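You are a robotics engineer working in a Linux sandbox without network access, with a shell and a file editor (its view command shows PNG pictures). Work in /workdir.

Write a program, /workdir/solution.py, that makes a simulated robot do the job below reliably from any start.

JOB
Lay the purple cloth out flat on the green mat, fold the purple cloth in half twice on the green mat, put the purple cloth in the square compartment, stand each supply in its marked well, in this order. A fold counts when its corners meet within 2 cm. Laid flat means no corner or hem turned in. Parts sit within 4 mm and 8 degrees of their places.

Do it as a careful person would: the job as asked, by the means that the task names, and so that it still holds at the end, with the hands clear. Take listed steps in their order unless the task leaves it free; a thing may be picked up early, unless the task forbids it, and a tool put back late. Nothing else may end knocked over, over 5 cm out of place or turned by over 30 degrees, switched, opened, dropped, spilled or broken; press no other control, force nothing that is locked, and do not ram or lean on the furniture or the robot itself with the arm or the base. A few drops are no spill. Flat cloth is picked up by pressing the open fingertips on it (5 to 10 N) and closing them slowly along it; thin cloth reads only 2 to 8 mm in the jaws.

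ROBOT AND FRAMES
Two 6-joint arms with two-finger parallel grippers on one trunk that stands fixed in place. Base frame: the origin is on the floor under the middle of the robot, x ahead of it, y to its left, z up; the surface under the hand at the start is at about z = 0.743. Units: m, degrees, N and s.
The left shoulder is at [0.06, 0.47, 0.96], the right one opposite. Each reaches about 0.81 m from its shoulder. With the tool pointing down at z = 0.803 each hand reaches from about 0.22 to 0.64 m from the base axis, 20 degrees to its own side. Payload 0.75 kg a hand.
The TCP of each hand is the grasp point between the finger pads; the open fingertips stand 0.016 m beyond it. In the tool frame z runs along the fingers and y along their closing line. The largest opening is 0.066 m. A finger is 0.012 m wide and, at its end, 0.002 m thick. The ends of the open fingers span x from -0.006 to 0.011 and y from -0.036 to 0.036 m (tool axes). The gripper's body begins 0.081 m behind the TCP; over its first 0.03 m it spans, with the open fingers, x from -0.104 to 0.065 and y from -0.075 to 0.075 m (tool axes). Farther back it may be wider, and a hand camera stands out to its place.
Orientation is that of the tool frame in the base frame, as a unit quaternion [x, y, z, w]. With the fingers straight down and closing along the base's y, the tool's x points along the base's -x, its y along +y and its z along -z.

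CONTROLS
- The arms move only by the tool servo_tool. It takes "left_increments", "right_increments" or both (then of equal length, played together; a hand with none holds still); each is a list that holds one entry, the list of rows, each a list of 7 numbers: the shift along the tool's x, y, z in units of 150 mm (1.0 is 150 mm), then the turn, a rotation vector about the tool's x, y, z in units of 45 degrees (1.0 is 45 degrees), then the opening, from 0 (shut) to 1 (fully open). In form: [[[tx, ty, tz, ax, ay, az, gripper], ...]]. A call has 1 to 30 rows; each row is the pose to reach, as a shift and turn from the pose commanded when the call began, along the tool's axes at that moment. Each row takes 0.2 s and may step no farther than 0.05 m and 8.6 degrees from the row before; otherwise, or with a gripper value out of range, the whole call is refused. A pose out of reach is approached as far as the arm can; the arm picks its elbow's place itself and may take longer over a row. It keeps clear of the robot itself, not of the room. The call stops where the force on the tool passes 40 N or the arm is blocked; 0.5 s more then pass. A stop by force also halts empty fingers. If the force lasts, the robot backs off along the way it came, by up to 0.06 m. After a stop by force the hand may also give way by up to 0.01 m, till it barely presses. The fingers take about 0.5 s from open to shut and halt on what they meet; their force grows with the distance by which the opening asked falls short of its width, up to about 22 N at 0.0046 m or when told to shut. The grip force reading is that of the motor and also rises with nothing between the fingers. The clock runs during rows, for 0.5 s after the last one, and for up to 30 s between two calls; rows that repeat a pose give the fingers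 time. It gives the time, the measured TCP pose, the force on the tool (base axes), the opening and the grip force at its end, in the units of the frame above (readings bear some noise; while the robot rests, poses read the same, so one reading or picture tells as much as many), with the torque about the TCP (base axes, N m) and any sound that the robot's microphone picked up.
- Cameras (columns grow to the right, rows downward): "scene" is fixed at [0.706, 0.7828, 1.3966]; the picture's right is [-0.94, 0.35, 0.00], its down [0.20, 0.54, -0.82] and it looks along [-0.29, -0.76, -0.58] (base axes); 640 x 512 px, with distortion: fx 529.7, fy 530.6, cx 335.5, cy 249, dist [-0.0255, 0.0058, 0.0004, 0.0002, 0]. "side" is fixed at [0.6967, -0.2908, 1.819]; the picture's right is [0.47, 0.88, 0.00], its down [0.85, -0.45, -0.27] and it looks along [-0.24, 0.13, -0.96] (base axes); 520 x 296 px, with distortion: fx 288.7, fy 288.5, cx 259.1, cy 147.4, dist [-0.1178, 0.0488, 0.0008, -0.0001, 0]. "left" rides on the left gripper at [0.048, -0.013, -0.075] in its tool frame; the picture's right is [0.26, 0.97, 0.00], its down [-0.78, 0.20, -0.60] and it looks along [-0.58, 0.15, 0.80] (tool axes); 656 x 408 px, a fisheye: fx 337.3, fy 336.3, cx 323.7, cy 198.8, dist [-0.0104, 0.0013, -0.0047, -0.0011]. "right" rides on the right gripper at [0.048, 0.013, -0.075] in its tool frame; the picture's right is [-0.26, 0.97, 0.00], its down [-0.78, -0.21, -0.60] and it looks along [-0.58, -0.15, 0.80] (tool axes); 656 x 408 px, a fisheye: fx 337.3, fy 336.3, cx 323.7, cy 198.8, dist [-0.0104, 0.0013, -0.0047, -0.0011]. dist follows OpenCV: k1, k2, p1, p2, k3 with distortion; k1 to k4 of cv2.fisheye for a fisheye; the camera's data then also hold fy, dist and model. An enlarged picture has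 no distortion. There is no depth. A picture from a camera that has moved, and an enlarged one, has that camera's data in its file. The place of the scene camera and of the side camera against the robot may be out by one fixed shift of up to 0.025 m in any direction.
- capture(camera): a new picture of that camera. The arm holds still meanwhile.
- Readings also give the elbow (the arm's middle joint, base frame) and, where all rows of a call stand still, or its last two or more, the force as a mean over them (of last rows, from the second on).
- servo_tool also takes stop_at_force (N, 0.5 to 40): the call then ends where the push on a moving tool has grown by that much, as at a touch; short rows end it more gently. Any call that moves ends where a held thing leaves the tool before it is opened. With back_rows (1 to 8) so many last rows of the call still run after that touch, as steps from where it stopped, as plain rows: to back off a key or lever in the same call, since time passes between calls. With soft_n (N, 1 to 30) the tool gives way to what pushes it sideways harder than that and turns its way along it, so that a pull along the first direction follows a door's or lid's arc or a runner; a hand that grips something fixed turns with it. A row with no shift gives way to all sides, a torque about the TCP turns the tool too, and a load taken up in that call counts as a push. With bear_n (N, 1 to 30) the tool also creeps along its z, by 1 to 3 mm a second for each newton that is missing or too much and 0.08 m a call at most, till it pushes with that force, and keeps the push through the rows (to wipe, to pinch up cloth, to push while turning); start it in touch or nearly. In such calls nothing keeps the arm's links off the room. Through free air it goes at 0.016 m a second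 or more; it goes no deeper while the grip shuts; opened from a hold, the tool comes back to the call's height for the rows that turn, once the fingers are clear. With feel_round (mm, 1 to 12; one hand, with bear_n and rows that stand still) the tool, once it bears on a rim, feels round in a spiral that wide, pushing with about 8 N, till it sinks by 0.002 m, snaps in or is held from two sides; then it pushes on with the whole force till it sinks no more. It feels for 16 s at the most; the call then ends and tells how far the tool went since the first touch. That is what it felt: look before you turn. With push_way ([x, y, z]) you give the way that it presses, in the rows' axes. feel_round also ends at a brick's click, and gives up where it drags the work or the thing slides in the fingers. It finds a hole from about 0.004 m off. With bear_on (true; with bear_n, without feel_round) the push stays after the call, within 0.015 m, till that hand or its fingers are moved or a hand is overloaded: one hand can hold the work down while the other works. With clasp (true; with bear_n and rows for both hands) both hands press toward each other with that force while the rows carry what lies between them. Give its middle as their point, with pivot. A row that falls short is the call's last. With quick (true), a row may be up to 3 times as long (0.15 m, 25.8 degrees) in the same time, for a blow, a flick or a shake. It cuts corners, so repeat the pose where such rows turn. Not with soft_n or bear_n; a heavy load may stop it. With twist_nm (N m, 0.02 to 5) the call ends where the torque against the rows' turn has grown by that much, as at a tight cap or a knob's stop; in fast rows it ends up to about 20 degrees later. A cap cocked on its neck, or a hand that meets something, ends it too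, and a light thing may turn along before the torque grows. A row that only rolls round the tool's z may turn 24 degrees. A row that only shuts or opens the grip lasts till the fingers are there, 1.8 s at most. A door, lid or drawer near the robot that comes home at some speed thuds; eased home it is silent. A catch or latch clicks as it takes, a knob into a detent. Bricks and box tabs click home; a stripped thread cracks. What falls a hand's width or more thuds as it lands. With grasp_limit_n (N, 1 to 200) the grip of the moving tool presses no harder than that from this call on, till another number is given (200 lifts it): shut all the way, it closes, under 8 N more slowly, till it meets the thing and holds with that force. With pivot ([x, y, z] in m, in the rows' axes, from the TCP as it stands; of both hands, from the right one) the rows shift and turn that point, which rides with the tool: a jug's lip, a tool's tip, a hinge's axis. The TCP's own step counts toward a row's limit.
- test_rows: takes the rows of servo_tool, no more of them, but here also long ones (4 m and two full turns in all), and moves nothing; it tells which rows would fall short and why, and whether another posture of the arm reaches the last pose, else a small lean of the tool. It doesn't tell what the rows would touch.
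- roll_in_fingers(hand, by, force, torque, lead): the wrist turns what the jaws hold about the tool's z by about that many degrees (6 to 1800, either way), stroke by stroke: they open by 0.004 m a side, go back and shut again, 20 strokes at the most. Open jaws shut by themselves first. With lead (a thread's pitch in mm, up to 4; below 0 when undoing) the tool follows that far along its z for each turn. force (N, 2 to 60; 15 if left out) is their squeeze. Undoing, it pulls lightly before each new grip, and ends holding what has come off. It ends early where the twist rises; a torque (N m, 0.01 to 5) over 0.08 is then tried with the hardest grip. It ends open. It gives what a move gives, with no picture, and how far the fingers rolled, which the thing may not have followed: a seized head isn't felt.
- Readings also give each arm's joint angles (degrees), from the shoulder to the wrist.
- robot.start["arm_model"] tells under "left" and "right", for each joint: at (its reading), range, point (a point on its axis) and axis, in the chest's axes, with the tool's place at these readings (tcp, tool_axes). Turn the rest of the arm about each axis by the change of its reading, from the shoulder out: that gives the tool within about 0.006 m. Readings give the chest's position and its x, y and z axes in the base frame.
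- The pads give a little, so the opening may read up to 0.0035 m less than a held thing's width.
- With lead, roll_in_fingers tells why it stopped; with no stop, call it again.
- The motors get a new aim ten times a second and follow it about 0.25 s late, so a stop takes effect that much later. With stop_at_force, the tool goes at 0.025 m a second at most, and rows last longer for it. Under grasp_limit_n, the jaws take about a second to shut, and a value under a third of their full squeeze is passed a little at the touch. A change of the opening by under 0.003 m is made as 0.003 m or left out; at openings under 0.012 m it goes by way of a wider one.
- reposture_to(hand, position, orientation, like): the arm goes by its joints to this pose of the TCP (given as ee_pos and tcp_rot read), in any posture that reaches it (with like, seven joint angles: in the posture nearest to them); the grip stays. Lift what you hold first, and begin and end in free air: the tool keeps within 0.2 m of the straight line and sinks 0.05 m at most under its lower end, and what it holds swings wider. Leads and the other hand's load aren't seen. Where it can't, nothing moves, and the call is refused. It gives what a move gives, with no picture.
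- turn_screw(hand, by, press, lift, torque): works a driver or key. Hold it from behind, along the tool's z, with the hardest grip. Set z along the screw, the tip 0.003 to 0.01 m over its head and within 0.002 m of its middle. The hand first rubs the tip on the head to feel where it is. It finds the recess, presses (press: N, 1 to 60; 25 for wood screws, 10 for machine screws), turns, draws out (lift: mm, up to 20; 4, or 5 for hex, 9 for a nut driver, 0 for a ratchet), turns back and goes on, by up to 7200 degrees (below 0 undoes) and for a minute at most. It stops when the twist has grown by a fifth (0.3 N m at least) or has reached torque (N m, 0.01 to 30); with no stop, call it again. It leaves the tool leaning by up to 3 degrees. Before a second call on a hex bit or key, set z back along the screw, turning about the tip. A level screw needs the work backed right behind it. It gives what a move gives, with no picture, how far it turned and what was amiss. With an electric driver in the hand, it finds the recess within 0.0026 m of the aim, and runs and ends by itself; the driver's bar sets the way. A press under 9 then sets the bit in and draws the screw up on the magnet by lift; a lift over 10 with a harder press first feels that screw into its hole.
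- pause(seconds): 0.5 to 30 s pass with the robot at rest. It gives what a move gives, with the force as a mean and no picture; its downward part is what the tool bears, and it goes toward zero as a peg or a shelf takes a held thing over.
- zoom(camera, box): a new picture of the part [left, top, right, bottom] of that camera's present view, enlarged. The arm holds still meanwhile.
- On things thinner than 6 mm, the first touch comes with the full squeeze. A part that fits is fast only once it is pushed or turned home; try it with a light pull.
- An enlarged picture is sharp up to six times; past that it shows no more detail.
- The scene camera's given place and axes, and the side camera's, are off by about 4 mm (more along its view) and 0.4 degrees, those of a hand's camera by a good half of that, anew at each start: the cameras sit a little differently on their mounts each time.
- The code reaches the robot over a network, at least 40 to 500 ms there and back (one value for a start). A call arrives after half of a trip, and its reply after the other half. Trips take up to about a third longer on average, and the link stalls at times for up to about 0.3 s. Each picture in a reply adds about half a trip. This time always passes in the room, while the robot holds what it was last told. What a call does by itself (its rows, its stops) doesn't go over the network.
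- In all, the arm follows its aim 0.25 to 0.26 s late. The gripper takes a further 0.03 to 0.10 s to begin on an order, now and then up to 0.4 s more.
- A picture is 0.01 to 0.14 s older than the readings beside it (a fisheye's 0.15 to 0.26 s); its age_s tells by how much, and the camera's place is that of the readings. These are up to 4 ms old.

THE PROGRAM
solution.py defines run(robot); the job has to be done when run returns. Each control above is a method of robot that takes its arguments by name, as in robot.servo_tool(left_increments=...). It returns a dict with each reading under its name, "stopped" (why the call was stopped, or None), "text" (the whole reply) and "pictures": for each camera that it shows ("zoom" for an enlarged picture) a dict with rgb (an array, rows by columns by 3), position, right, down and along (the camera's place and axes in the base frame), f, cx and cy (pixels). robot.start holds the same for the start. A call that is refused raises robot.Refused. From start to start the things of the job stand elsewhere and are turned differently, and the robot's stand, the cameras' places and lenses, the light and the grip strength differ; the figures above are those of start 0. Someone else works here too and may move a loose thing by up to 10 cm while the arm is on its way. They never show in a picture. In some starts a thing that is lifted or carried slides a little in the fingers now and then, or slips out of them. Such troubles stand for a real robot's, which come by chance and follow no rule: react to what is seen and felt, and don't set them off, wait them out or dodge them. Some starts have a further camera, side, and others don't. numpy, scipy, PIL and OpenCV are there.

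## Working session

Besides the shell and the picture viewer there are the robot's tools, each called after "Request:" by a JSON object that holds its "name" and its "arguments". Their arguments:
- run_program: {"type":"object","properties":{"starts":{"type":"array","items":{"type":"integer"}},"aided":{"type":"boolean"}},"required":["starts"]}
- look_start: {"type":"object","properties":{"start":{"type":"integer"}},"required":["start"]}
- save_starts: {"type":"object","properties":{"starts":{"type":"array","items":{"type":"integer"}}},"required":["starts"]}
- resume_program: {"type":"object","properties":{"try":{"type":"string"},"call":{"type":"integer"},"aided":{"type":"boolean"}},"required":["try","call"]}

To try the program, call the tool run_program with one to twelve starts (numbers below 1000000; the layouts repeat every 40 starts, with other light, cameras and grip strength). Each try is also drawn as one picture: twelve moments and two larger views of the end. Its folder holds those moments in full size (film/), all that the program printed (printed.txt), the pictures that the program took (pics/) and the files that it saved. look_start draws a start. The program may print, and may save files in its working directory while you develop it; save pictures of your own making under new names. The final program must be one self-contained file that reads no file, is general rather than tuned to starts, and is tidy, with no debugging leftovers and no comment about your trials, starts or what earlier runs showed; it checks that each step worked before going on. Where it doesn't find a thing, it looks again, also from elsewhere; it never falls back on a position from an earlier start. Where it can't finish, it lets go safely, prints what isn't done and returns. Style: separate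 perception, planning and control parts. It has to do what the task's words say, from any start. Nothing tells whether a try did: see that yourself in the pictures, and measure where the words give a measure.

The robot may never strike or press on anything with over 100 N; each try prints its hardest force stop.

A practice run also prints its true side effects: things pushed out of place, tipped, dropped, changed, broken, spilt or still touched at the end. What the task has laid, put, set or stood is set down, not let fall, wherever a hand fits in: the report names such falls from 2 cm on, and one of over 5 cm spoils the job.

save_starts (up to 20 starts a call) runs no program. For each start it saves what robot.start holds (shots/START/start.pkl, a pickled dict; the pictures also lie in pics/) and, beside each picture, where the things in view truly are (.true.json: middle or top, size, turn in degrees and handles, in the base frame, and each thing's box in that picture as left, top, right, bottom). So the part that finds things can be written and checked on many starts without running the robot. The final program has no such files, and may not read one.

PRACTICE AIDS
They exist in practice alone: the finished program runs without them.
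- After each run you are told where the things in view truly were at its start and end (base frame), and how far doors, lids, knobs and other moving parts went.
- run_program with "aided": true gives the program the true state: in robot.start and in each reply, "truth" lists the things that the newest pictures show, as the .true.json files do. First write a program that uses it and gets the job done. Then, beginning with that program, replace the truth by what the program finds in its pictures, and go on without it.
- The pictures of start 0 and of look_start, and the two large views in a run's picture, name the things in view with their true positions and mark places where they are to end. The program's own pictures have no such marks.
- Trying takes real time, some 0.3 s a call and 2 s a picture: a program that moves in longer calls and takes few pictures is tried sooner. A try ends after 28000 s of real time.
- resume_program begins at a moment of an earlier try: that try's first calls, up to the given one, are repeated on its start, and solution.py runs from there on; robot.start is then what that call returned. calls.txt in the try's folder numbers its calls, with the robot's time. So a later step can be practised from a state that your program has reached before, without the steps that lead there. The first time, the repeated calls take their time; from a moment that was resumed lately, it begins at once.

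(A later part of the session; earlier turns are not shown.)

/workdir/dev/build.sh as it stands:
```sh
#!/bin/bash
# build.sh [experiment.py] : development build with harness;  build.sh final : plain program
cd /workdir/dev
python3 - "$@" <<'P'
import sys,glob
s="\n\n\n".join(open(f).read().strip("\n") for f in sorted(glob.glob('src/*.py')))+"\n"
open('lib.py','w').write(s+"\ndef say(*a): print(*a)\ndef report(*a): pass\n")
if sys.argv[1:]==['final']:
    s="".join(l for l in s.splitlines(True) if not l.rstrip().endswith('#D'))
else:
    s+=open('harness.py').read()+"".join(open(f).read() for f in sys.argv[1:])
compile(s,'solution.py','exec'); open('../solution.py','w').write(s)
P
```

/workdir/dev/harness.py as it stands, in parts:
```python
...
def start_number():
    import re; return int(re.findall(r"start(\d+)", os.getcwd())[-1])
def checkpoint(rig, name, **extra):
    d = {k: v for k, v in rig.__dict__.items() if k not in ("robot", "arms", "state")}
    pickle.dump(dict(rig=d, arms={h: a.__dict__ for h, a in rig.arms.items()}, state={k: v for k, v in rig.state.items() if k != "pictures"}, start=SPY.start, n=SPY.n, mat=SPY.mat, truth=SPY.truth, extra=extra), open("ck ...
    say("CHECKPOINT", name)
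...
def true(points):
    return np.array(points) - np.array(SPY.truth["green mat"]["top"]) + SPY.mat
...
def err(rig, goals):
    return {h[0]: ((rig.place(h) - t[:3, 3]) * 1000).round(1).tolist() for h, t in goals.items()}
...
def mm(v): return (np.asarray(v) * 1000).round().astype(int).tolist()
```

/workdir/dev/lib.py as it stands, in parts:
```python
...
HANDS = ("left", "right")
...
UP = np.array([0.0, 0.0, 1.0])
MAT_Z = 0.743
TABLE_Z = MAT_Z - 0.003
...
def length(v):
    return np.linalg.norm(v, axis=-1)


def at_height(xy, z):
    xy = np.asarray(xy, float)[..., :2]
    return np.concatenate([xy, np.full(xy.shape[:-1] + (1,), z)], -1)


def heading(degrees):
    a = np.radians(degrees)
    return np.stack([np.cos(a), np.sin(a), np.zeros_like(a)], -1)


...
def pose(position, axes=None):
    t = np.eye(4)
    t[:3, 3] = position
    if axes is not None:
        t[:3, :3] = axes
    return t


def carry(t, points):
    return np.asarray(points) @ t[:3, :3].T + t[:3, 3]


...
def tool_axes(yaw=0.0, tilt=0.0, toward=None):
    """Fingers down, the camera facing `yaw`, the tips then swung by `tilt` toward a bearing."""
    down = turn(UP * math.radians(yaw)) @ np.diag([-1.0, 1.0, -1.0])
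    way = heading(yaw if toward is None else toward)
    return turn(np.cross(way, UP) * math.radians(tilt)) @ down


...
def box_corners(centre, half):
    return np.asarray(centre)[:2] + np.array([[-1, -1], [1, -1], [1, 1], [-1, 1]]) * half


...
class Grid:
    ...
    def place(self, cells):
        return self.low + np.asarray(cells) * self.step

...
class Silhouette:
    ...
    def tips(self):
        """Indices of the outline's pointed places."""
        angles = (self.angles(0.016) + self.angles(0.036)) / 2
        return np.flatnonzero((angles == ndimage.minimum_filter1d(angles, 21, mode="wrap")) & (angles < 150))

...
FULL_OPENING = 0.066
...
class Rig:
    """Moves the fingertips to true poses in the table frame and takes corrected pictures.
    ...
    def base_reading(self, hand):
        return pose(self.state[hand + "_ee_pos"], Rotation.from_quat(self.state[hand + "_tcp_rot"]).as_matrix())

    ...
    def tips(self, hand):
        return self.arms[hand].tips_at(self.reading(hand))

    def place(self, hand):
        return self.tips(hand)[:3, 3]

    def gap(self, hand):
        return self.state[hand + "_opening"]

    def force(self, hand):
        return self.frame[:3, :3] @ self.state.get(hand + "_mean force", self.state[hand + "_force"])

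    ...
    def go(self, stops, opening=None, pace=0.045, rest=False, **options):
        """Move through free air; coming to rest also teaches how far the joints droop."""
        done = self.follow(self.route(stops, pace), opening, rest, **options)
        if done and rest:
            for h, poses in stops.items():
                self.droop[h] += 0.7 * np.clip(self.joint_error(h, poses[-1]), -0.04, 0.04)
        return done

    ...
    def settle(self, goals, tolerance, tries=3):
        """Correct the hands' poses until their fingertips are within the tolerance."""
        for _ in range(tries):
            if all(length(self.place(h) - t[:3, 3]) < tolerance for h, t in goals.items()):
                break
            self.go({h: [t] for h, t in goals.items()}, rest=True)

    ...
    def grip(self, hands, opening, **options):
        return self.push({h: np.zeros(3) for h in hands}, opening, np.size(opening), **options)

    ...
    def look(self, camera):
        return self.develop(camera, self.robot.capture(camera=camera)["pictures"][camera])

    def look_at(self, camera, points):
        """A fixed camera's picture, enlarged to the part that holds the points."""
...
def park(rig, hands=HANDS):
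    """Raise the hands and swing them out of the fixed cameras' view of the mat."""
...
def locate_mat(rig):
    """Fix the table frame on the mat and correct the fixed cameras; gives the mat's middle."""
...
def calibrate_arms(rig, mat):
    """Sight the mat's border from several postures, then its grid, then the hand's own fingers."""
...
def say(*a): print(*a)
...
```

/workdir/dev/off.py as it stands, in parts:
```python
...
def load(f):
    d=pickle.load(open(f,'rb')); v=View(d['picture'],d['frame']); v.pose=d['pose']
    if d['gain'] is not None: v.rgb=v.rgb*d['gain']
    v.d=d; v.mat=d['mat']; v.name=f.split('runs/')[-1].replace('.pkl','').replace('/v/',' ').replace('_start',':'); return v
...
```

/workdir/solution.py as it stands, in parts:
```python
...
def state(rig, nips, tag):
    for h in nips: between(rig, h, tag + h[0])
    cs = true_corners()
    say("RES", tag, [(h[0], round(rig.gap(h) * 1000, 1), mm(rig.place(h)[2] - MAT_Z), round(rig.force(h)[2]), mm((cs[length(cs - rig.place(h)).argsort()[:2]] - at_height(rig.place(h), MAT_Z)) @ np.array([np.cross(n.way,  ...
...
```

```bash
cd /workdir/dev; cat harness.py common.py; cat old/e15.py
```

```text
# ---------------- development harness (not part of the final program)
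import os, pickle, time, traceback
np.set_printoptions(suppress=True, precision=4, linewidth=200)
_T0 = time.time()
def say(*a):
    with open("log.txt", "a") as f: print("[#%d %.0fs r%.0f]" % (SPY.n, SPY.time, time.time() - _T0), *a, file=f)
class Spy:
    def __init__(self, robot):
        self.robot = robot; self.start = dict(robot.start); self.Refused = robot.Refused; self.n = 0; self.time = 0; self.truth = {}; self.entries = []; self.mat = None
        self.note("start", {}, robot.start)
    def note(self, name, kw, r):
        for t in r.get("truth", []): self.truth[t["name"]] = t
        self.time = r.get("time", self.time)
        self.entries.append((self.n, name, kw, {k: v for k, v in r.items() if k != "pictures"}))
    def __getattr__(self, name):
        def call(**kw):
            if time.time() - _T0 > globals().get("DEADLINE", 2400): raise TimeoutError("practice time limit")
            r = getattr(self.robot, name)(**kw); self.n += 1; self.note(name, kw, r)
            extra = [l for l in r["text"].split("\n") if l and not l.startswith(("time", "left_", "right_", "chest", "stops so", "taken")) and "joints allow" not in l and " times;" not in l]
            if extra: say("REPLY", name, extra)
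            return r
        return call
_develop = Rig.develop
def _keep(self, camera, picture):
    view = _develop(self, camera, picture)
    if not any(picture is p for p in self.robot.start["pictures"].values()):
        os.makedirs("v", exist_ok=True); view.tag = "%03d_%s" % (SPY.n, camera)
        pickle.dump(dict(picture=picture, pose=view.pose, gain=self.gain[camera], truth=dict(SPY.truth), frame=self.frame, mat=getattr(SPY, "mat", None), tips={h: self.tips(h) for h in HANDS}, gap={h: self.gap(h) for h in HANDS}), open("v/%s.pkl" % view.tag, "wb"))
    return view
Rig.develop = _keep
def start_number():
    import re; return int(re.findall(r"start(\d+)", os.getcwd())[-1])
def checkpoint(rig, name, **extra):
    d = {k: v for k, v in rig.__dict__.items() if k not in ("robot", "arms", "state")}
    pickle.dump(dict(rig=d, arms={h: a.__dict__ for h, a in rig.arms.items()}, state={k: v for k, v in rig.state.items() if k != "pictures"}, start=SPY.start, n=SPY.n, mat=SPY.mat, truth=SPY.truth, extra=extra), open("ck_%s.pkl" % name, "wb"))
    say("CHECKPOINT", name)
def restore(path):
    c = pickle.load(open(path, "rb")); SPY.start = c["start"]; SPY.n = c["n"]; SPY.mat = c["mat"]; SPY.truth = {**c["truth"], **SPY.truth}
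    rig = Rig(SPY); rig.__dict__.update(c["rig"]); rig.state = c["state"]
    for h in HANDS: rig.arms[h].__dict__.update(c["arms"][h])
    return rig, c["mat"], c["extra"]
def true(points):
    return np.array(points) - np.array(SPY.truth["green mat"]["top"]) + SPY.mat
def true_corners():
    return true(SPY.truth["purple cloth"]["own_corners"])
def report(tag):
    if "purple cloth" in SPY.truth: say(tag, "open", SPY.truth["purple cloth"]["lies_open"], "corners(mm, mat)", ((true_corners() - SPY.mat) * 1000).round().astype(int).tolist())
_main = globals().get("run")
def run(robot):
    global SPY
    SPY = Spy(robot)
    try: (globals().get("experiment") or _main)(SPY)
    except Exception: say(traceback.format_exc()); print(traceback.format_exc().strip().split("\n")[-1][:200])
    finally: say("END"); pickle.dump(SPY.entries, open("log.pkl", "wb"))
def err(rig, goals):
    return {h[0]: ((rig.place(h) - t[:3, 3]) * 1000).round(1).tolist() for h, t in goals.items()}
_sil = Silhouette.__init__
def _sil_keep(self, views, *a, **k):
    _sil(self, views, *a, **k); self.views = views
Silhouette.__init__ = _sil_keep
def draw(shape, hold, name, marks=()):
    g = Grid(shape.grid.xy.mean((0, 1)), min(0.25, shape.grid.xy.shape[0] * shape.grid.step / 2), 0.001); v = max(shape.views, key=lambda v: -v.pose[2, 2])
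    im = np.ascontiguousarray(np.clip(v.from_above(v.rgb, at_height(g.xy, MAT_Z + 0.002)) * 1.2, 0, 255).astype(np.uint8)[..., ::-1])
    P = lambda p: tuple(int(round(x)) for x in g.cell(p))
    if shape.found:
        for p in shape.outline[::2]: cv2.circle(im, P(p), 0, (255, 255, 255))
    for h, t in hold.items(): cv2.line(im, P(t[:3, 3] - t[:3, 1] * 0.016), P(t[:3, 3] + t[:3, 1] * 0.016), (0, 255, 255) if h == "left" else (255, 255, 0), 3)
    for p in marks: cv2.drawMarker(im, P(p), (0, 255, 0), 0, 8)
    if "purple cloth" in SPY.truth:
        for k, c in enumerate(true_corners()): cv2.circle(im, P(c), 4, (0, 0, 255) if k % 2 else (0, 160, 255), 2)
    cv2.imwrite("d_%03d_%s.png" % (SPY.n, name), im)
def snapshot(rig, mat, name):
    report(name)
    v = rig.look_at("scene", np.vstack([at_height(box_corners(mat, 0.2), MAT_Z), [rig.place(h) for h in HANDS]]))
    cv2.imwrite("d_%03d_%s.png" % (SPY.n, name), np.clip(v.rgb[..., ::-1] * 1.2, 0, 255).astype(np.uint8))
def resume():
    import glob
    for f in sorted(glob.glob("/workdir/runs/*/log.pkl"), reverse=True):
        cks = glob.glob(f[:-7] + "ck_*.pkl")
        if not cks or "start%d/" % start_number() not in f and "start%d_" % start_number() not in f: continue
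        for n, _, _, r in pickle.load(open(f, "rb")):
            if "left_ee_pos" in r and abs(r["time"] - SPY.start["time"]) < 2.0 and length(np.array(r["left_ee_pos"]) - SPY.start["left_ee_pos"]) < 0.002:
                say("RESUME", f); now = SPY.start; rig, mat, _ = restore(cks[0]); rig.state = now; SPY.n = 0
                for h in HANDS: rig.opening[h] = float(np.clip(now[h + "_opening"], 0, 0.066)); rig.reposture(h, parking_pose(rig, h))
                checkpoint(rig, "resumed"); return rig, mat
    raise Exception("no checkpoint for %s in %s" % (SPY.start["time"], os.getcwd()))
def keep(view, name):
    cv2.imwrite("d_%03d_%s.png" % (SPY.n, name), np.clip(view.rgb[..., ::-1] * 1.3, 0, 255).astype(np.uint8))
def closeup(rig, p, name, half=0.05, camera="scene"):
    keep(rig.look_at(camera, np.asarray(p) + np.array(list(itertools.product((-half, half), repeat=3)))), name)
def mm(v): return (np.asarray(v) * 1000).round().astype(int).tolist()
def spread_of(cs): return mm(length(cs[:, None, :2] - cs[:, :2]).max())
def between(rig, h, name):
    v = rig.look(h); cv2.imwrite("d_%03d_%s.png" % (SPY.n, name), np.clip(v.rgb[:240, 170:490, ::-1] * 1.3, 0, 255).astype(np.uint8)); return v
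def pairs():
    cs = true_corners(); p = min(([(0, 1), (2, 3)], [(0, 3), (1, 2)]), key=lambda p: sum(length(cs[a] - cs[b]) for a, b in p))
    return [mm((cs[a] - cs[b]) * np.sign(cs[a, 2] - cs[b, 2] + 1e-9)) for a, b in sorted(p, key=lambda k: -cs[k[0], 1])]
def left_behind(view, point, way):
    cloth, hidden = cloth_masks(view); side = np.cross(way, UP)
    pts = np.array([at_height(point - way * s + side * l, MAT_Z + 0.002) for s in (0.002, 0.005, 0.008) for l in (-0.008, 0, 0.008)]); px = view.project(pts)
    return round(float(sample(cloth, px).mean()), 2)
def second_nips(rig, shape, bite=0.021, inset=0.02):
    q = shape.quadrangle(); inward = across(unit(q[2] - q[1]))
    right = [o for o in end_options(rig.arms["right"], q[2], q[1], inward, inset, bite=bite, layers=2) if o[0] < 0.3]
    for tilt in (26, 32, 38):
        nips = best_pair(rig.arms, [end_options(rig.arms["left"], q[1], q[2], inward, 0.018, bite=0.021, layers=2, least_tilt=tilt), right], 0.006)
        if nips: return nips
def carry_box(rig, mat, shape):
    q = shape.quadrangle(); inward = across(unit(q[2] - q[1])); box = true(SPY.truth["square compartment"]["top"]); box[2] = MAT_Z
    nips = {"right": nip_options(rig.arms["right"], at_height((q[1] + q[2]) / 2, MAT_Z), inward, 0.03, 2)[0][1]}
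    hold = pick_up(rig, nips, shape)
    if not hold: return
    yaw = 90 * round((yaw_and_lean(hold["right"][:3, :3])[0] + 90 - bearing(inward)) / 90)
    legs = [{"right": pose(at_height(xy, MAT_Z + hz), tool_axes(yaw))} for xy, hz in (([box[0], -0.25], 0.06), (box + [0, -0.06, 0], 0.05), (box + [0, -0.08, 0], 0.03), (box + [0, -0.072, 0], 0.014))]
    travel(rig, legs, pace=0.025); rig.grip(["right"], [0.03] * 2); park(rig, ["right"])
    draw(survey(rig, box, 0.16, ["right"]), {}, "box"); say("RES box", spread_of(true_corners()), mm(true(SPY.truth["purple cloth"]["centre"]) - box), mm(true_corners() - box))
DEADLINE = 2700
def experiment(robot):
    n = start_number(); rng = np.random.default_rng(n); rig = Rig(robot); park(rig); SPY.mat = mat = locate_mat(rig); calibrate_arms(rig, mat); park(rig); checkpoint(rig, "cal")
    for bite in (0.022, 0.03, 0.038, 0.03):
        if fetch_heap(rig, mat, bite): break
    shape = lay_flat(rig, mat)
    if shape is None: return
    checkpoint(rig, "flat"); curl = n % 2
    if curl:
        q = shape.quadrangle(); o = end_options(rig.arms["right"], q[2], q[1], across(unit(q[2] - q[1])), 0.02); nips = {"right": o[0][1]}; hold = take(rig, nips, shape)
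        travel(rig, [moved(hold, UP * 0.005 - nips["right"].way * 0.006)], pace=0.02); rig.grip(["right"], 0.016); park(rig); shape = survey(rig, mat); draw(shape, {}, "curled"); report("RES curled")
    for _ in range(3):
        if first_fold(rig, shape, mat): break
        shape = survey(rig, mat)
    shape = survey(rig, mat); draw(shape, {}, "F1"); checkpoint(rig, "F1"); say("RES fold1", pairs(), mm(shape.sides()), mm(shape.quadrangle() - mat[:2]))
    if not curl:
        for spot in range(4):
            q = shape.quadrangle(); FINGER_STEP[2] = rng.choice([0.0, 0.0006, 0.0012, 0.0018]); force = rng.choice([7.0, 15.0]); nips = {}
            for h, a, b, s in ((("left", 3, 0, 0.02), ("right", 2, 3, 0.06)), (("left", 3, 0, 0.075), ("right", 2, 1, 0.085)), (("left", 3, 2, 0.06),), (("right", 2, 3, 0.115),))[spot]:
                inward = across(unit(q[b] - q[a])) * (1 if (b - a) % 4 == 1 else -1); nips[h] = end_options(rig.arms[h], q[a], q[b], inward, s, bite=rng.choice([0.018, 0.023]), layers=2)
            nips = best_pair(rig.arms, list(nips.values())) if len(nips) == 2 else {h: o[0][1] for h, o in nips.items()}
            if not nips: continue
            hold = take(rig, nips, shape, force)
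            for h in hold: say("RES trial", h, spot, "step", FINGER_STEP[2], "F", force, "bite", mm(nips[h].bite), "gap", rig.gap(h), "behind", left_behind(between(rig, h, "T%s%d_%d_%d" % (h[0], FINGER_STEP[2] * 1e4, force, nips[h].bite * 1000)), hold[h][:3, 3], nips[h].way))
            put_back(rig, hold, nips); park(rig); shape = survey(rig, mat)
        say("RES after trials", pairs())
    for step, force in ((0.001, 12.0), (0.0016, 9.0), (0.0004, 12.0), (0.0012, 16.0), (0.001, 7.0)):
        FINGER_STEP[2] = step; nips = second_nips(rig, shape)
        if not nips: say("RES no nips"); return
        hold = take(rig, nips, shape, force); z = np.sort(true_corners()[:, 2])[2] - rig.place("right")[2]
        say("RES second", step, force, "z", mm(z), "behind", [left_behind(between(rig, h, "S%s%d" % (h[0], z * 1000)), hold[h][:3, 3], nips[h].way) for h in HANDS])
        if holding(rig, hold) and z > -0.008: break
        put_back(rig, hold, nips); park(rig); shape = survey(rig, mat)
    else: return
    q = shape.quadrangle(); way = at_height(unit(q[0] + q[3] - q[1] - q[2]), 0); end = at_height((q[0] + q[3]) / 2, MAT_Z); hem = end - way * (end[1] - mat[1] - 0.03) / way[1]
    fold_over(rig, hold, way, hem, {"right": 0.02}, 2); shape = survey(rig, mat); draw(shape, {}, "F2"); cs = true_corners(); cs = cs[cs[:, 2].argsort()]; checkpoint(rig, "F2")
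    say("RES fold2", spread_of(cs), mm(cs - at_height(cs.mean(0), MAT_Z)), mm(shape.sides())); closeup(rig, at_height(shape.centre, MAT_Z), "F2close", 0.09)
    carry_box(rig, mat, shape)
```

View /workdir/start0/pics/000_scene.png

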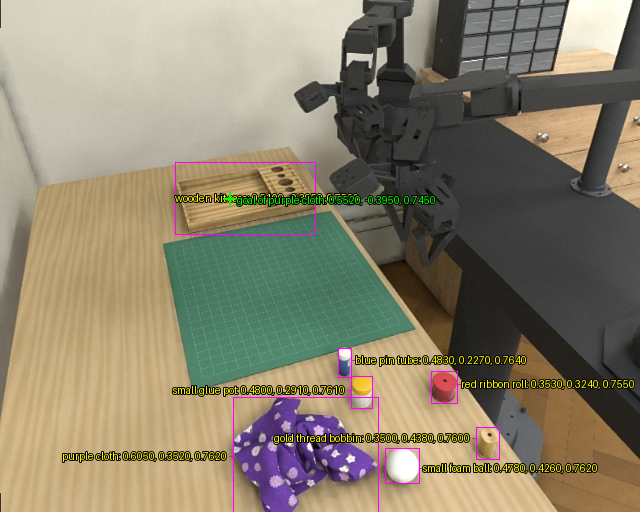

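View /workdir/start0/pics/000_side.png

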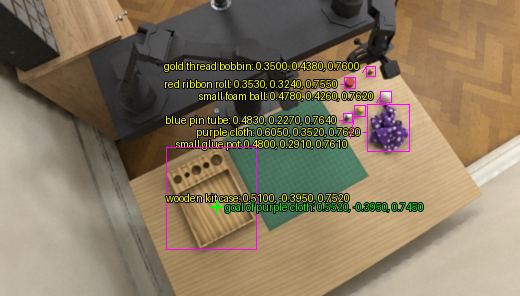

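```bash
cd /workdir; python3 -c "
import json
d=json.load(open('shots/0/pics/000_side.true.json'))
for t in d['things']: print(t)
"; cat dev/off.py dev/vm.py dev/dry.py; ls runs | tail -30
```

```text
{'name': 'purple cloth', 'centre': [0.605, 0.352, 0.762], 'corners': [[0.677, 0.299, 0.758], [0.646, 0.43, 0.741], [0.505, 0.408, 0.75], [0.605, 0.249, 0.741]], 'top_z': 0.803, 'own_corners': [[0.504, 0.399, 0.741], [0.586, 0.323, 0.741], [0.605, 0.249, 0.741], [0.646, 0.43, 0.741]], 'lies_open': 0.18, 'box': [367, 104, 409, 151]}
{'name': 'green mat', 'top': [0.525, -0.04, 0.743], 'size': [0.43, 0.39], 'yaw': -90.0}
{'name': 'square compartment', 'top': [0.552, -0.395, 0.745], 'size': [0.208, 0.208], 'yaw': -90.0}
{'name': 'small foam ball', 'centre': [0.478, 0.426, 0.762], 'size': [0.044, 0.044, 0.043], 'yaw': 7.0, 'tilt': 0, 'foot_top_z': [0.74, 0.783], 'box': [380, 91, 391, 102]}
{'name': 'small glue pot', 'centre': [0.48, 0.291, 0.761], 'size': [0.032, 0.032, 0.042], 'yaw': -96.0, 'tilt': 0, 'foot_top_z': [0.74, 0.782], 'box': [354, 105, 365, 116]}
{'name': 'blue pin tube', 'centre': [0.483, 0.227, 0.764], 'size': [0.02, 0.02, 0.048], 'yaw': -100.0, 'tilt': 0, 'foot_top_z': [0.74, 0.788], 'box': [343, 113, 352, 122]}
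{'name': 'red ribbon roll', 'centre': [0.353, 0.324, 0.755], 'size': [0.038, 0.038, 0.03], 'yaw': 89.0, 'tilt': 0, 'foot_top_z': [0.74, 0.77], 'box': [344, 77, 355, 88]}
{'name': 'gold thread bobbin', 'centre': [0.35, 0.438, 0.76], 'size': [0.025, 0.025, 0.04], 'yaw': -61.0, 'tilt': 0, 'foot_top_z': [0.74, 0.78], 'box': [366, 66, 375, 76]}
{'name': 'wooden kit case', 'centre': [0.51, -0.395, 0.752], 'size': [0.222, 0.306, 0.024], 'yaw': -90.0, 'tilt': 0, 'foot_top_z': [0.74, 0.764], 'box': [166, 147, 256, 249]}
"""Offline helpers."""
import pickle,glob,sys,cv2,numpy as np
from lib import *
from vm import vm
np.set_printoptions(suppress=True,precision=4,linewidth=200)
def load(f):
    d=pickle.load(open(f,'rb')); v=View(d['picture'],d['frame']); v.pose=d['pose']
    if d['gain'] is not None: v.rgb=v.rgb*d['gain']
    v.d=d; v.mat=d['mat']; v.name=f.split('runs/')[-1].replace('.pkl','').replace('/v/',' ').replace('_start',':'); return v
def tru(v,p): return np.array(p)-np.array(v.d['truth']['green mat']['top'])+v.mat
def corners(v): return tru(v,v.d['truth']['purple cloth']['own_corners'])
def bgr(im): return np.ascontiguousarray(np.clip(im,0,255).astype(np.uint8)[...,::-1])
def above(v,g,z=MAT_Z): return bgr(v.from_above(v.rgb,at_height(g.xy,z)))
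def files(p): return sorted(glob.glob('/workdir/runs/'+p))
import pickle,glob,sys,cv2,numpy as np
def vm(files,cols,w,h,out='/workdir/pics/m.png'):
    tiles=[]
    for f in files:
        if isinstance(f,str):
            im=np.asarray(pickle.load(open(f,'rb'))['picture']['rgb']).astype(np.uint8)[...,::-1] if f.endswith('pkl') else cv2.imread(f); name=f.split('runs/')[-1].replace('.pkl','').replace('/v/',' ')
        else: name,im=f
        s=min(w/im.shape[1],h/im.shape[0]); im=cv2.resize(np.ascontiguousarray(im),None,fx=s,fy=s,interpolation=cv2.INTER_AREA if s<1 else cv2.INTER_CUBIC)
        t=np.zeros((h,w,3),np.uint8); t[:im.shape[0],:im.shape[1]]=im[:h,:w]; cv2.putText(t,name,(3,14),0,0.45,(0,255,255),1); tiles.append(t)
    while len(tiles)%cols: tiles.append(np.zeros((h,w,3),np.uint8))
    cv2.imwrite(out,np.vstack([np.hstack(tiles[i:i+cols]) for i in range(0,len(tiles),cols)]))
if __name__=='__main__': vm(sys.argv[4:],*map(int,sys.argv[1:4]))
import sys,os,pickle,json,numpy as np
from scipy.spatial.transform import Rotation as Rot
n=int(sys.argv[1]); src=open('/workdir/solution.py').read()
class Dry:
    class Refused(Exception): pass
    def __init__(s):
        s.start=pickle.load(open(f'/workdir/shots/{n%20}/start.pkl','rb')); s.start['truth']=json.load(open(f'/workdir/shots/{n%20}/pics/000_scene.true.json'))['things']; s.s=dict(s.start,text='')
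    def servo_tool(s,**kw):
        s.s=dict(s.s)
        for h in('left','right'):
            if h+'_increments' in kw:
                r=np.array(kw[h+'_increments'][0]); assert len(r)<=30 and np.isfinite(r).all(); q=3 if kw.get('quick') else 1
                p=np.vstack([np.zeros(7),r]); assert np.linalg.norm(np.diff(p[:,:3],axis=0),axis=1).max()*.15<=.05*q
                R=Rot.from_rotvec(p[:,3:6]*45,degrees=True); assert np.degrees((R[:-1].inv()*R[1:]).magnitude()).max()<=8.6*q
                R0=Rot.from_quat(s.s[h+'_tcp_rot']); P=s.s[h+'_ee_pos']+R0.apply(p[:,:3]*.15); Z=(R0*R).apply([0,0,1])
                d=np.linalg.norm(P-.2*Z-[.06,.47 if h=='left' else -.47,.96],axis=1).max()
                if d>0.6: print('OVERREACH',h,round(d,3),'t',s.s['time'],P[-1].round(2))
                s.s[h+'_ee_pos']=list(P[-1]); s.s[h+'_tcp_rot']=list((R0*R[-1]).as_quat()); s.s[h+'_opening']=max(r[-1,6]*.066,.002); k=len(r)
        s.s['time']+=k*.2+.6; return s.s
    def reposture_to(s,hand,position,orientation,like): s.s=dict(s.s); s.s[hand+'_ee_pos']=position; s.s[hand+'_tcp_rot']=orientation; return s.s
    def pause(s,seconds): s.s=dict(s.s,time=s.s['time']+seconds); return s.s
    def capture(s,camera): return dict(text='',pictures={camera:dict(s.start['pictures'][camera])})
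    def zoom(s,camera,box): return dict(text='',pictures={'zoom':dict(s.start['pictures'][camera])})
FAKE='''
SHAPES=[[(-.1,-.1),(.05,-.05),(.1,.1),(-.03,.06)],[(-.12,.13),(-.1,0),(.14,-.17),(.02,.1)],[(.1,.18),(-.14,.02),(.1,-.2)],[(-.15,-.15),(.15,-.15),(.15,.1),(.1,.15),(-.15,.15)],[(-.163,-.163),(.163,-.163),(.163,.163),(-.163,.163)]]
def R(c,a,b,deg): return np.array([(-a,-b),(a,-b),(a,b),(-a,b)])@turn(UP*math.radians(deg))[:2,:2].T+c
_survey=survey
def survey(rig,mat,*a):
    if a: return _survey(rig,mat,*a)
    v=rig.look("side"); p=np.array(SHAPES.pop(0) if len(SHAPES)>1 else SHAPES[0])+(work_centre(mat)-mat)[:2]*(FOLDS[0]==0); v.rgb=np.zeros_like(v.rgb)+MAT_COLOUR.astype(np.float32)
    cv2.fillPoly(v.rgb,[v.project(at_height(p+mat[:2],MAT_Z)).round().astype(np.int32)],(75,40,110)); SPY.robot.start['truth'][:]=[dict(t,own_corners=at_height(p[[0,1,-2,-1]]+SPY.truth['green mat']['top'][:2],MAT_Z+.05),lies_open=1) if t['name']=='purple cloth' else t for t in SPY.robot.start['truth']]; rig.pause(); return Silhouette([v],mat)
FOLDS=[0]; _fold=fold_over; _flat=is_flat
def is_flat(shape,mat,slack=0): return _flat(shape,mat,0.006) and slack>0
def fold_over(rig,hold,way,hem,*a):
    r=_fold(rig,hold,way,hem,*a); FOLDS[0]+=1; c=(hem-way*0.07-SPY.mat)[:2]
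    SHAPES[:]=[R(c,.082,.165 if FOLDS[0]==1 else .082,-10)]; return r
'''
os.system(f'rm -rf /tmp/dry_start{n}'); os.makedirs(f'/tmp/dry_start{n}'); os.chdir(f'/tmp/dry_start{n}')
g={'__name__':'sol'}; exec(compile(src,'/workdir/solution.py','exec'),g); g['calibrate_arms']=lambda *a:None; exec(FAKE,g); g['run'](Dry()); os.system('tail -n %s log.txt | cut -c1-200'%(sys.argv[2] if len(sys.argv)>2 else 6))
015_start14
015_start15
015_start16
015_start17
015_start18
015_start19
015_start8
015_start9
016_start9
017_start9
018_start9
019_start9
020_start9
021_start9
022_start0
022_start1
022_start10
022_start13
022_start15
022_start2
022_start3
022_start4
022_start5
022_start6
022_start8
022_start9
023_start9
024_start9
025_start9
026_start9
```

```bash
cd /workdir; python3 - <<'P'
import json,pickle,glob,numpy as np
s=pickle.load(open('shots/0/start.pkl','rb'))
m=s['arm_model']['right']; print(m['range'])
for n in list(range(20)):
    T={}
    for f in glob.glob(f'shots/{n}/pics/000_*.true.json'):
        for t in json.load(open(f))['things']: T[t['name']]=t
    mat=np.array(T['green mat']['top'])
    print(n,mat[0],[(k.split()[-1],(np.round((np.array(t['centre'])-mat)[:2]*1000)).astype(int).tolist(),int(t['size'][0]*1000),int(t['size'][2]*1000)) for k,t in sorted(T.items()) if 'size' in t and 'centre' in t], T['wooden kit case']['yaw'])
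P
```

```text
[[-175.0, 175.0], [-104.0, 70.0], [0.0, 0.0], [2.0, 178.0], [-175.0, 175.0], [-105.0, 126.0], [-175.0, 175.0]]
0 0.525 [('tube', [-42, 267], 20, 48), ('bobbin', [-175, 478], 25, 40), ('roll', [-172, 364], 38, 30), ('ball', [-47, 466], 44, 43), ('pot', [-45, 331], 32, 42), ('case', [-15, -355], 222, 24)] -90.0Traceback (most recent call last):
  File "<stdin>", line 9, in <module>
KeyError: 'wooden kit case'
```

```bash
cd /workdir; python3 - <<'P'
import json,pickle,glob,numpy as np
S=set()
for n in list(range(20)):
    T={}
    for f in glob.glob(f'shots/{n}/pics/000_*.true.json'):
        for t in json.load(open(f))['things']: T[t['name']]=t
    mat=np.array(T['green mat']['top'])
    print(n,mat[0],' '.join(k.split()[-1][:4]+str((np.round((np.array(t['centre'])-mat)[:2]*1000)).astype(int).tolist()).replace(' ','') for k,t in sorted(T.items()) if 'size' in t and 'centre' in t))
    S|={(k,tuple(t['size'])) for k,t in T.items() if 'size' in t}
print(S)
P
cd dev; python3 vm.py 5 320 256 $(for i in $(seq 0 19); do echo /workdir/shots/$i/pics/000_scene.png; done)
```

```text
0 0.525 tube[-42,267] bobb[-175,478] roll[-172,364] ball[-47,466] pot[-45,331] case[-15,-355]
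1 0.425 tube[-69,376] bobb[-145,245] roll[-157,308] ball[-130,381] pot[41,453]
2 0.425 tube[-45,357] bobb[-162,273] roll[-32,428] ball[-107,456] pot[-142,327]
3 0.425 tube[-30,479] bobb[-50,368] roll[-104,351] ball[-116,428] pot[-99,269] case[-15,-355]
4 0.475 tube[-63,286] bobb[-105,355] roll[-167,460] ball[-45,353] pot[-147,265]
5 0.375 tube[-38,372] bobb[-141,406] roll[-136,285] ball[30,465] pot[-55,276]
6 0.425 tube[-78,260] bobb[-59,331] roll[-5,500] ball[-91,395] pot[-118,328] case[-15,-355]
7 0.425 tube[38,428] bobb[-74,268] roll[-41,471] ball[-158,392] pot[-67,349]
8 0.525 tube[-82,412] bobb[-34,267] roll[-176,260] ball[-140,407] pot[-144,325]
9 0.425 tube[-146,443] bobb[-126,327] roll[-34,276] ball[-38,421] pot[-163,263]
10 0.425 tube[-124,274] bobb[-23,259] roll[-61,338] ball[-131,529] pot[-28,473] case[-15,-355]
11 0.475 tube[-88,441] bobb[-164,491] roll[-73,283] ball[-62,361] pot[-138,282]
12 0.425 tube[-85,359] bobb[43,438] roll[-129,439] ball[-116,281] pot[-95,522]
13 0.525 tube[-169,255] bobb[-66,366] roll[13,470] ball[-101,305] pot[-167,453] case[-15,-355]
14 0.425 tube[-67,344] bobb[-23,269] roll[-168,347] ball[-76,439] pot[-124,284]
15 0.475 tube[50,485] bobb[-137,287] roll[-146,421] ball[-56,330] pot[-168,363] case[-15,-355]
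16 0.425 tube[-64,338] bobb[-69,391] roll[-144,300] ball[-78,274] pot[-40,517]
17 0.425 tube[-56,367] bobb[-46,276] roll[-38,475] ball[-149,333] pot[-106,253]
18 0.425 tube[-173,482] bobb[-17,265] roll[-44,363] ball[-40,453] pot[-131,294] case[-15,-355]
19 0.425 tube[-102,263] bobb[-47,312] roll[-127,329] ball[-16,479] pot[-137,407]
{('small foam ball', (0.044, 0.044, 0.043)), ('blue pin tube', (0.02, 0.02, 0.048)), ('wooden kit case', (0.222, 0.306, 0.024)), ('small glue pot', (0.032, 0.032, 0.042)), ('gold thread bobbin', (0.025, 0.025, 0.04)), ('green mat', (0.43, 0.39)), ('red ribbon roll', (0.038, 0.038, 0.03)), ('square compartment', (0.208, 0.208))}
```

View /workdir/pics/m.png

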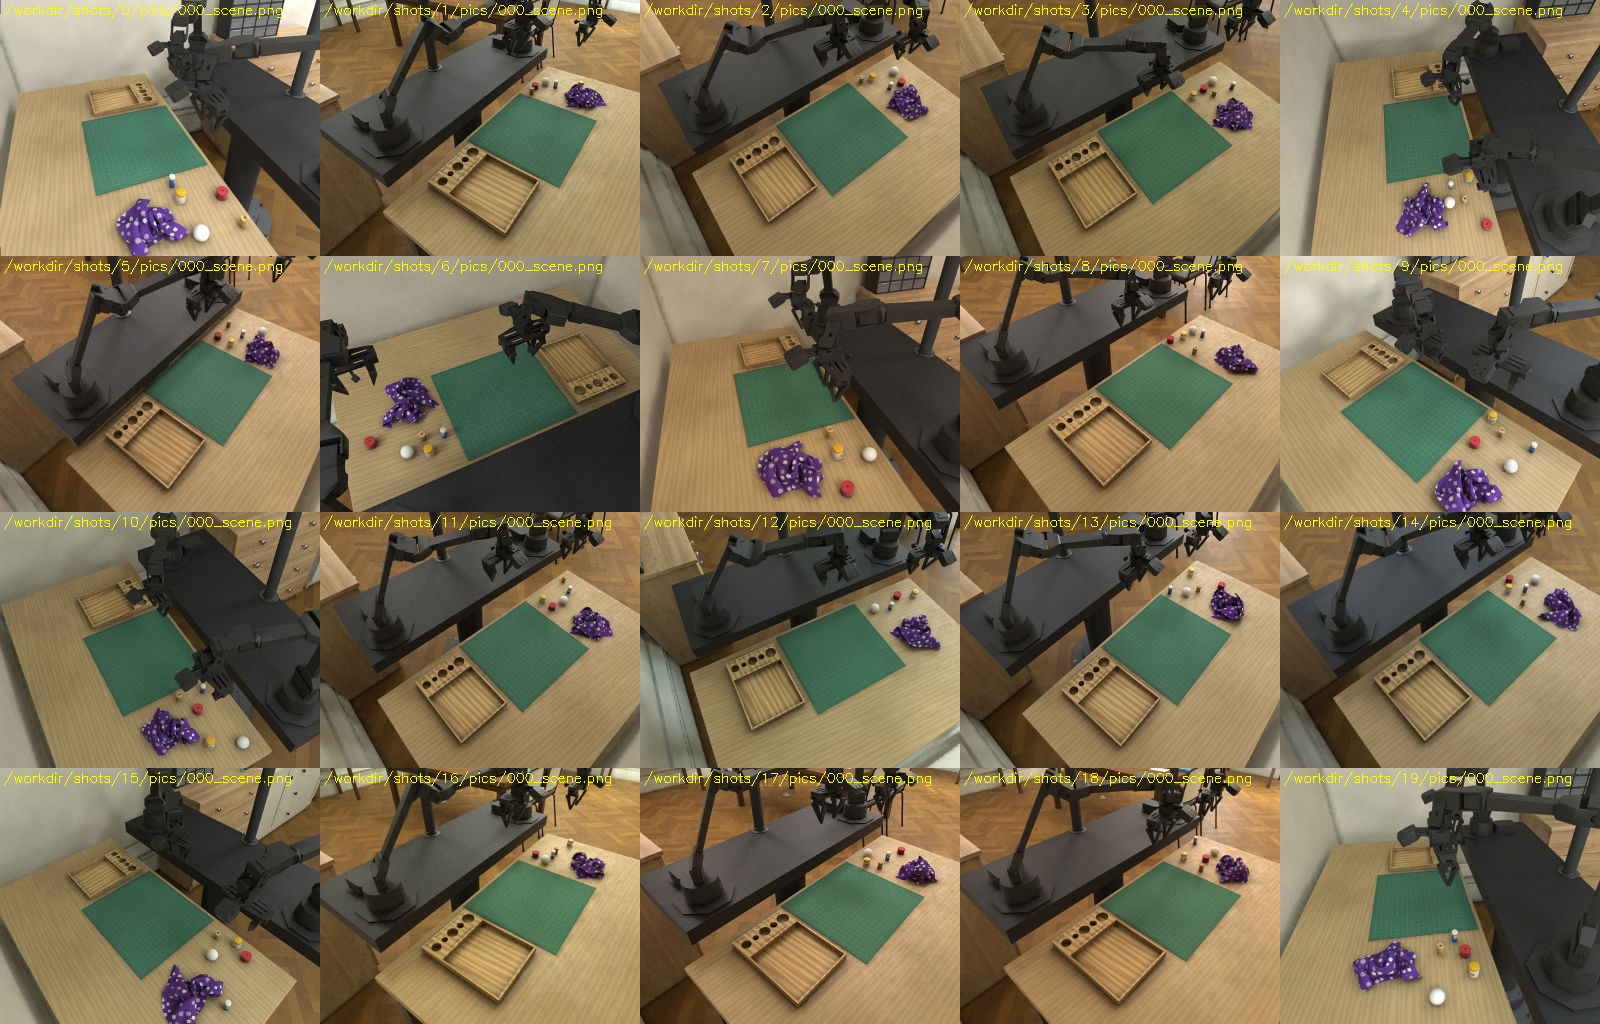

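```bash
cd /workdir/dev; cat > e19.py <<'P'
DEADLINE = 1500
WELLS = {"small glue pot": -0.082, "blue pin tube": -0.043, "red ribbon roll": -0.004, "gold thread bobbin": 0.037, "small foam ball": 0.081}
def experiment(robot):
    n = start_number(); rig = Rig(robot); park(rig); SPY.mat = mat = locate_mat(rig); calibrate_arms(rig, mat); park(rig); checkpoint(rig, "cal")
    area = mat + [-0.07, 0.39, 0]; row = mat + [-0.126, -0.355, 0.021]
    for c in rig.fixed: rig.look_at(c, at_height(box_corners(area, 0.2), MAT_Z)); rig.look_at(c, at_height(box_corners(mat + [-0.015, -0.355, 0], 0.19), MAT_Z))
    P = lambda p, yaw: pose(p, tool_axes(yaw))
    for a, b in ((P(area + [0, 0.10, 0.2], -90), P(row + [-0.0, 0, 0.07], 0)), (P(area + [0, -0.1, 0.2], 90), P(row + [0.0, -0.06, 0.12], 90))):
        rig.go({"left": [a], "right": [b]}, opening=FULL_OPENING, rest=True); [rig.look(h) for h in HANDS]
    park(rig)
    for name, wy in WELLS.items():
        t = SPY.truth[name]; d, H = t["size"][0], t["size"][2]; depth = 0.028 if "ball" in name else 0.018
        others = [true(SPY.truth[o]["centre"]) for o in WELLS if o != name]; c = true(t["centre"])
        yaw = max(range(-110, 41, 10), key=lambda y: min(min(length((o - c - s * heading(y + 90) * (d / 2 + 0.015))[:2]), 0.06) for o in others for s in (1, -1)) - abs(y + 40) * 1e-5)
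        spot = np.array([max(0.36, mat[0] - 0.13), -0.02, MAT_Z])
        for h in HANDS:
            c = true(SPY.truth[name]["centre"]); g = at_height(c, (TABLE_Z if h == "left" else MAT_Z) + H - depth); yaw = yaw if h == "left" else 90
            rig.go({h: [P(g + UP * 0.1, yaw), P(g + UP * (depth + 0.02), yaw)]}, opening=min(d + 0.024, 0.066), rest=True); rig.look(h)
            rig.go({h: [P(g, yaw)]}, rest=True, pace=0.02); rig.settle({h: P(g, yaw)}, 0.001); say("at", name, err(rig, {h: P(g, yaw)}))
            rig.grip([h], [0.0] * 3, grasp_limit_n=12); say("grip", rig.gap(h), rig.force(h), rig.state[h + "_grip_force"])
            rig.go({h: [P(g + UP * 0.065, yaw)]}); rig.look(h)
            def inhand(tag): say("RES", tag, name, h, "gap", rig.gap(h), "in hand", mm(carry(np.linalg.inv(rig.tips(h)), true(SPY.truth[name]["centre"]))), "tilt", SPY.truth[name]["tilt"])
            inhand("lifted")
            if h == "left":
                g = spot + UP * (H - depth); rig.go({h: [P(g + UP * 0.06, -60), P(g + UP * 0.01, -60)]}, rest=True); rig.look(h); inhand("carried")
                rig.go({h: [P(g - UP * 0.001, -60)]}, rest=True, pace=0.005); say("down", rig.force(h), err(rig, {h: P(g, 0)}))
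                rig.grip([h], [d + 0.004, min(d + 0.024, 0.066)]); rig.go({h: [P(g + UP * 0.05, -60)]}); rig.look(h); say("RES set", mm(true(SPY.truth[name]["centre"]) - spot), SPY.truth[name]["tilt"]); park(rig, [h])
            else:
                g = row + [0, wy, H - depth]
                rig.go({h: [P(g + [0.06, -0.06, 0.05], 90)]}, rest=True); rig.look(h)
                rig.go({h: [P(g + UP * 0.04, 90), P(g + UP * 0.006, 90)]}, rest=True); rig.settle({h: P(g + UP * 0.006, 90)}, 0.0006); rig.look(h); inhand("carried"); say("hover", err(rig, {h: P(g, 0)}), rig.force(h))
                ok = rig.go({h: [P(g - UP * 0.008, 90)]}, pace=0.004, stop_at_force=8); say("RES down", ok, err(rig, {h: P(g, 0)}), rig.force(h)); rig.look(h); inhand("down")
                if rig.place(h)[2] > g[2] - 0.004:
                    rig.grip([h], [0.0] * 3, bear_n=6, feel_round=5); say("RES felt", err(rig, {h: P(g, 0)})); rig.command[h] = rig.base_reading(h); rig.adrift.add(h); rig.look(h); inhand("felt")
                rig.grip([h], [d + 0.004, min(d + 0.02, 0.066)]); rig.go({h: [P(g + UP * 0.05, 90)]}); rig.look(h); say("RES well", mm(true(SPY.truth[name]["centre"]) - row), SPY.truth[name]["tilt"]); park(rig, [h])
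    rig.go({"right": [P(row + [-0.0, 0, 0.07], 0)]}, opening=FULL_OPENING, rest=True); rig.look("right"); park(rig)
    for c in rig.fixed: rig.look_at(c, at_height(box_corners(mat + [-0.015, -0.355, 0], 0.19), MAT_Z))
P
./build.sh e19.py && python3 dry.py 5 8
```

```text
[#150 203s r2] grip 0.002 [0.6 0.6 0.3] 0.0
[#152 204s r2] RES lifted small foam ball right gap 0.002 in hand [-2, -1, 52] tilt 0
[#156 212s r2] RES carried small foam ball right gap 0.002 in hand [-739, -156, 23] tilt 0
[#156 212s r2] hover {'r': [0.0, 0.0, 6.0]} [0.6 0.6 0.3]
[#157 213s r2] RES down True {'r': [-2.3, -1.8, -12.0]} [0.6 0.6 0.3]
[#158 213s r2] RES down small foam ball right gap 0.002 in hand [-741, -158, -2] tilt 0
[#161 215s r2] RES well [156, 820, -2] 0
[#167 222s r2] END
OVERREACH right 0.757 t 32.6 [0.32 0.23 0.82]
OVERREACH right 0.749 t 38.4 [0.32 0.23 0.78]
OVERREACH right 0.747 t 39.8 [0.32 0.23 0.78]
OVERREACH right 0.752 t 41.0 [0.32 0.23 0.84]
OVERREACH right 0.752 t 42.0 [ 0.31 -0.54  0.86]
OVERREACH right 0.853 t 71.80000000000001 [0.34 0.33 0.83]
OVERREACH right 0.846 t 78.20000000000002 [0.34 0.33 0.79]
OVERREACH right 0.843 t 79.60000000000002 [0.34 0.33 0.79]
OVERREACH right 0.849 t 80.80000000000003 [0.34 0.32 0.85]
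OVERREACH right 0.849 t 81.80000000000003 [ 0.31 -0.5   0.86]
OVERREACH right 0.74 t 112.20000000000002 [0.24 0.24 0.81]
OVERREACH right 0.733 t 118.60000000000002 [0.24 0.24 0.77]
OVERREACH right 0.731 t 120.00000000000003 [0.24 0.24 0.77]
OVERREACH right 0.735 t 121.20000000000003 [0.24 0.24 0.83]
OVERREACH right 0.735 t 122.20000000000003 [ 0.31 -0.47  0.84]
OVERREACH right 0.857 t 152.2 [0.24 0.36 0.82]
OVERREACH right 0.85 t 158.79999999999998 [0.24 0.36 0.78]
OVERREACH right 0.848 t 160.2 [0.24 0.36 0.78]
OVERREACH right 0.853 t 161.39999999999998 [0.24 0.36 0.84]
OVERREACH right 0.853 t 162.39999999999998 [ 0.31 -0.42  0.85]
OVERREACH right 0.961 t 193.19999999999993 [0.41 0.42 0.83]
OVERREACH right 0.956 t 199.79999999999993 [0.41 0.42 0.82]
OVERREACH right 0.956 t 200.59999999999994 [0.41 0.42 0.77]
OVERREACH right 0.954 t 202.19999999999993 [0.41 0.42 0.77]
OVERREACH right 0.957 t 203.39999999999992 [0.41 0.42 0.83]
OVERREACH right 0.957 t 204.39999999999992 [ 0.31 -0.38  0.85]
```

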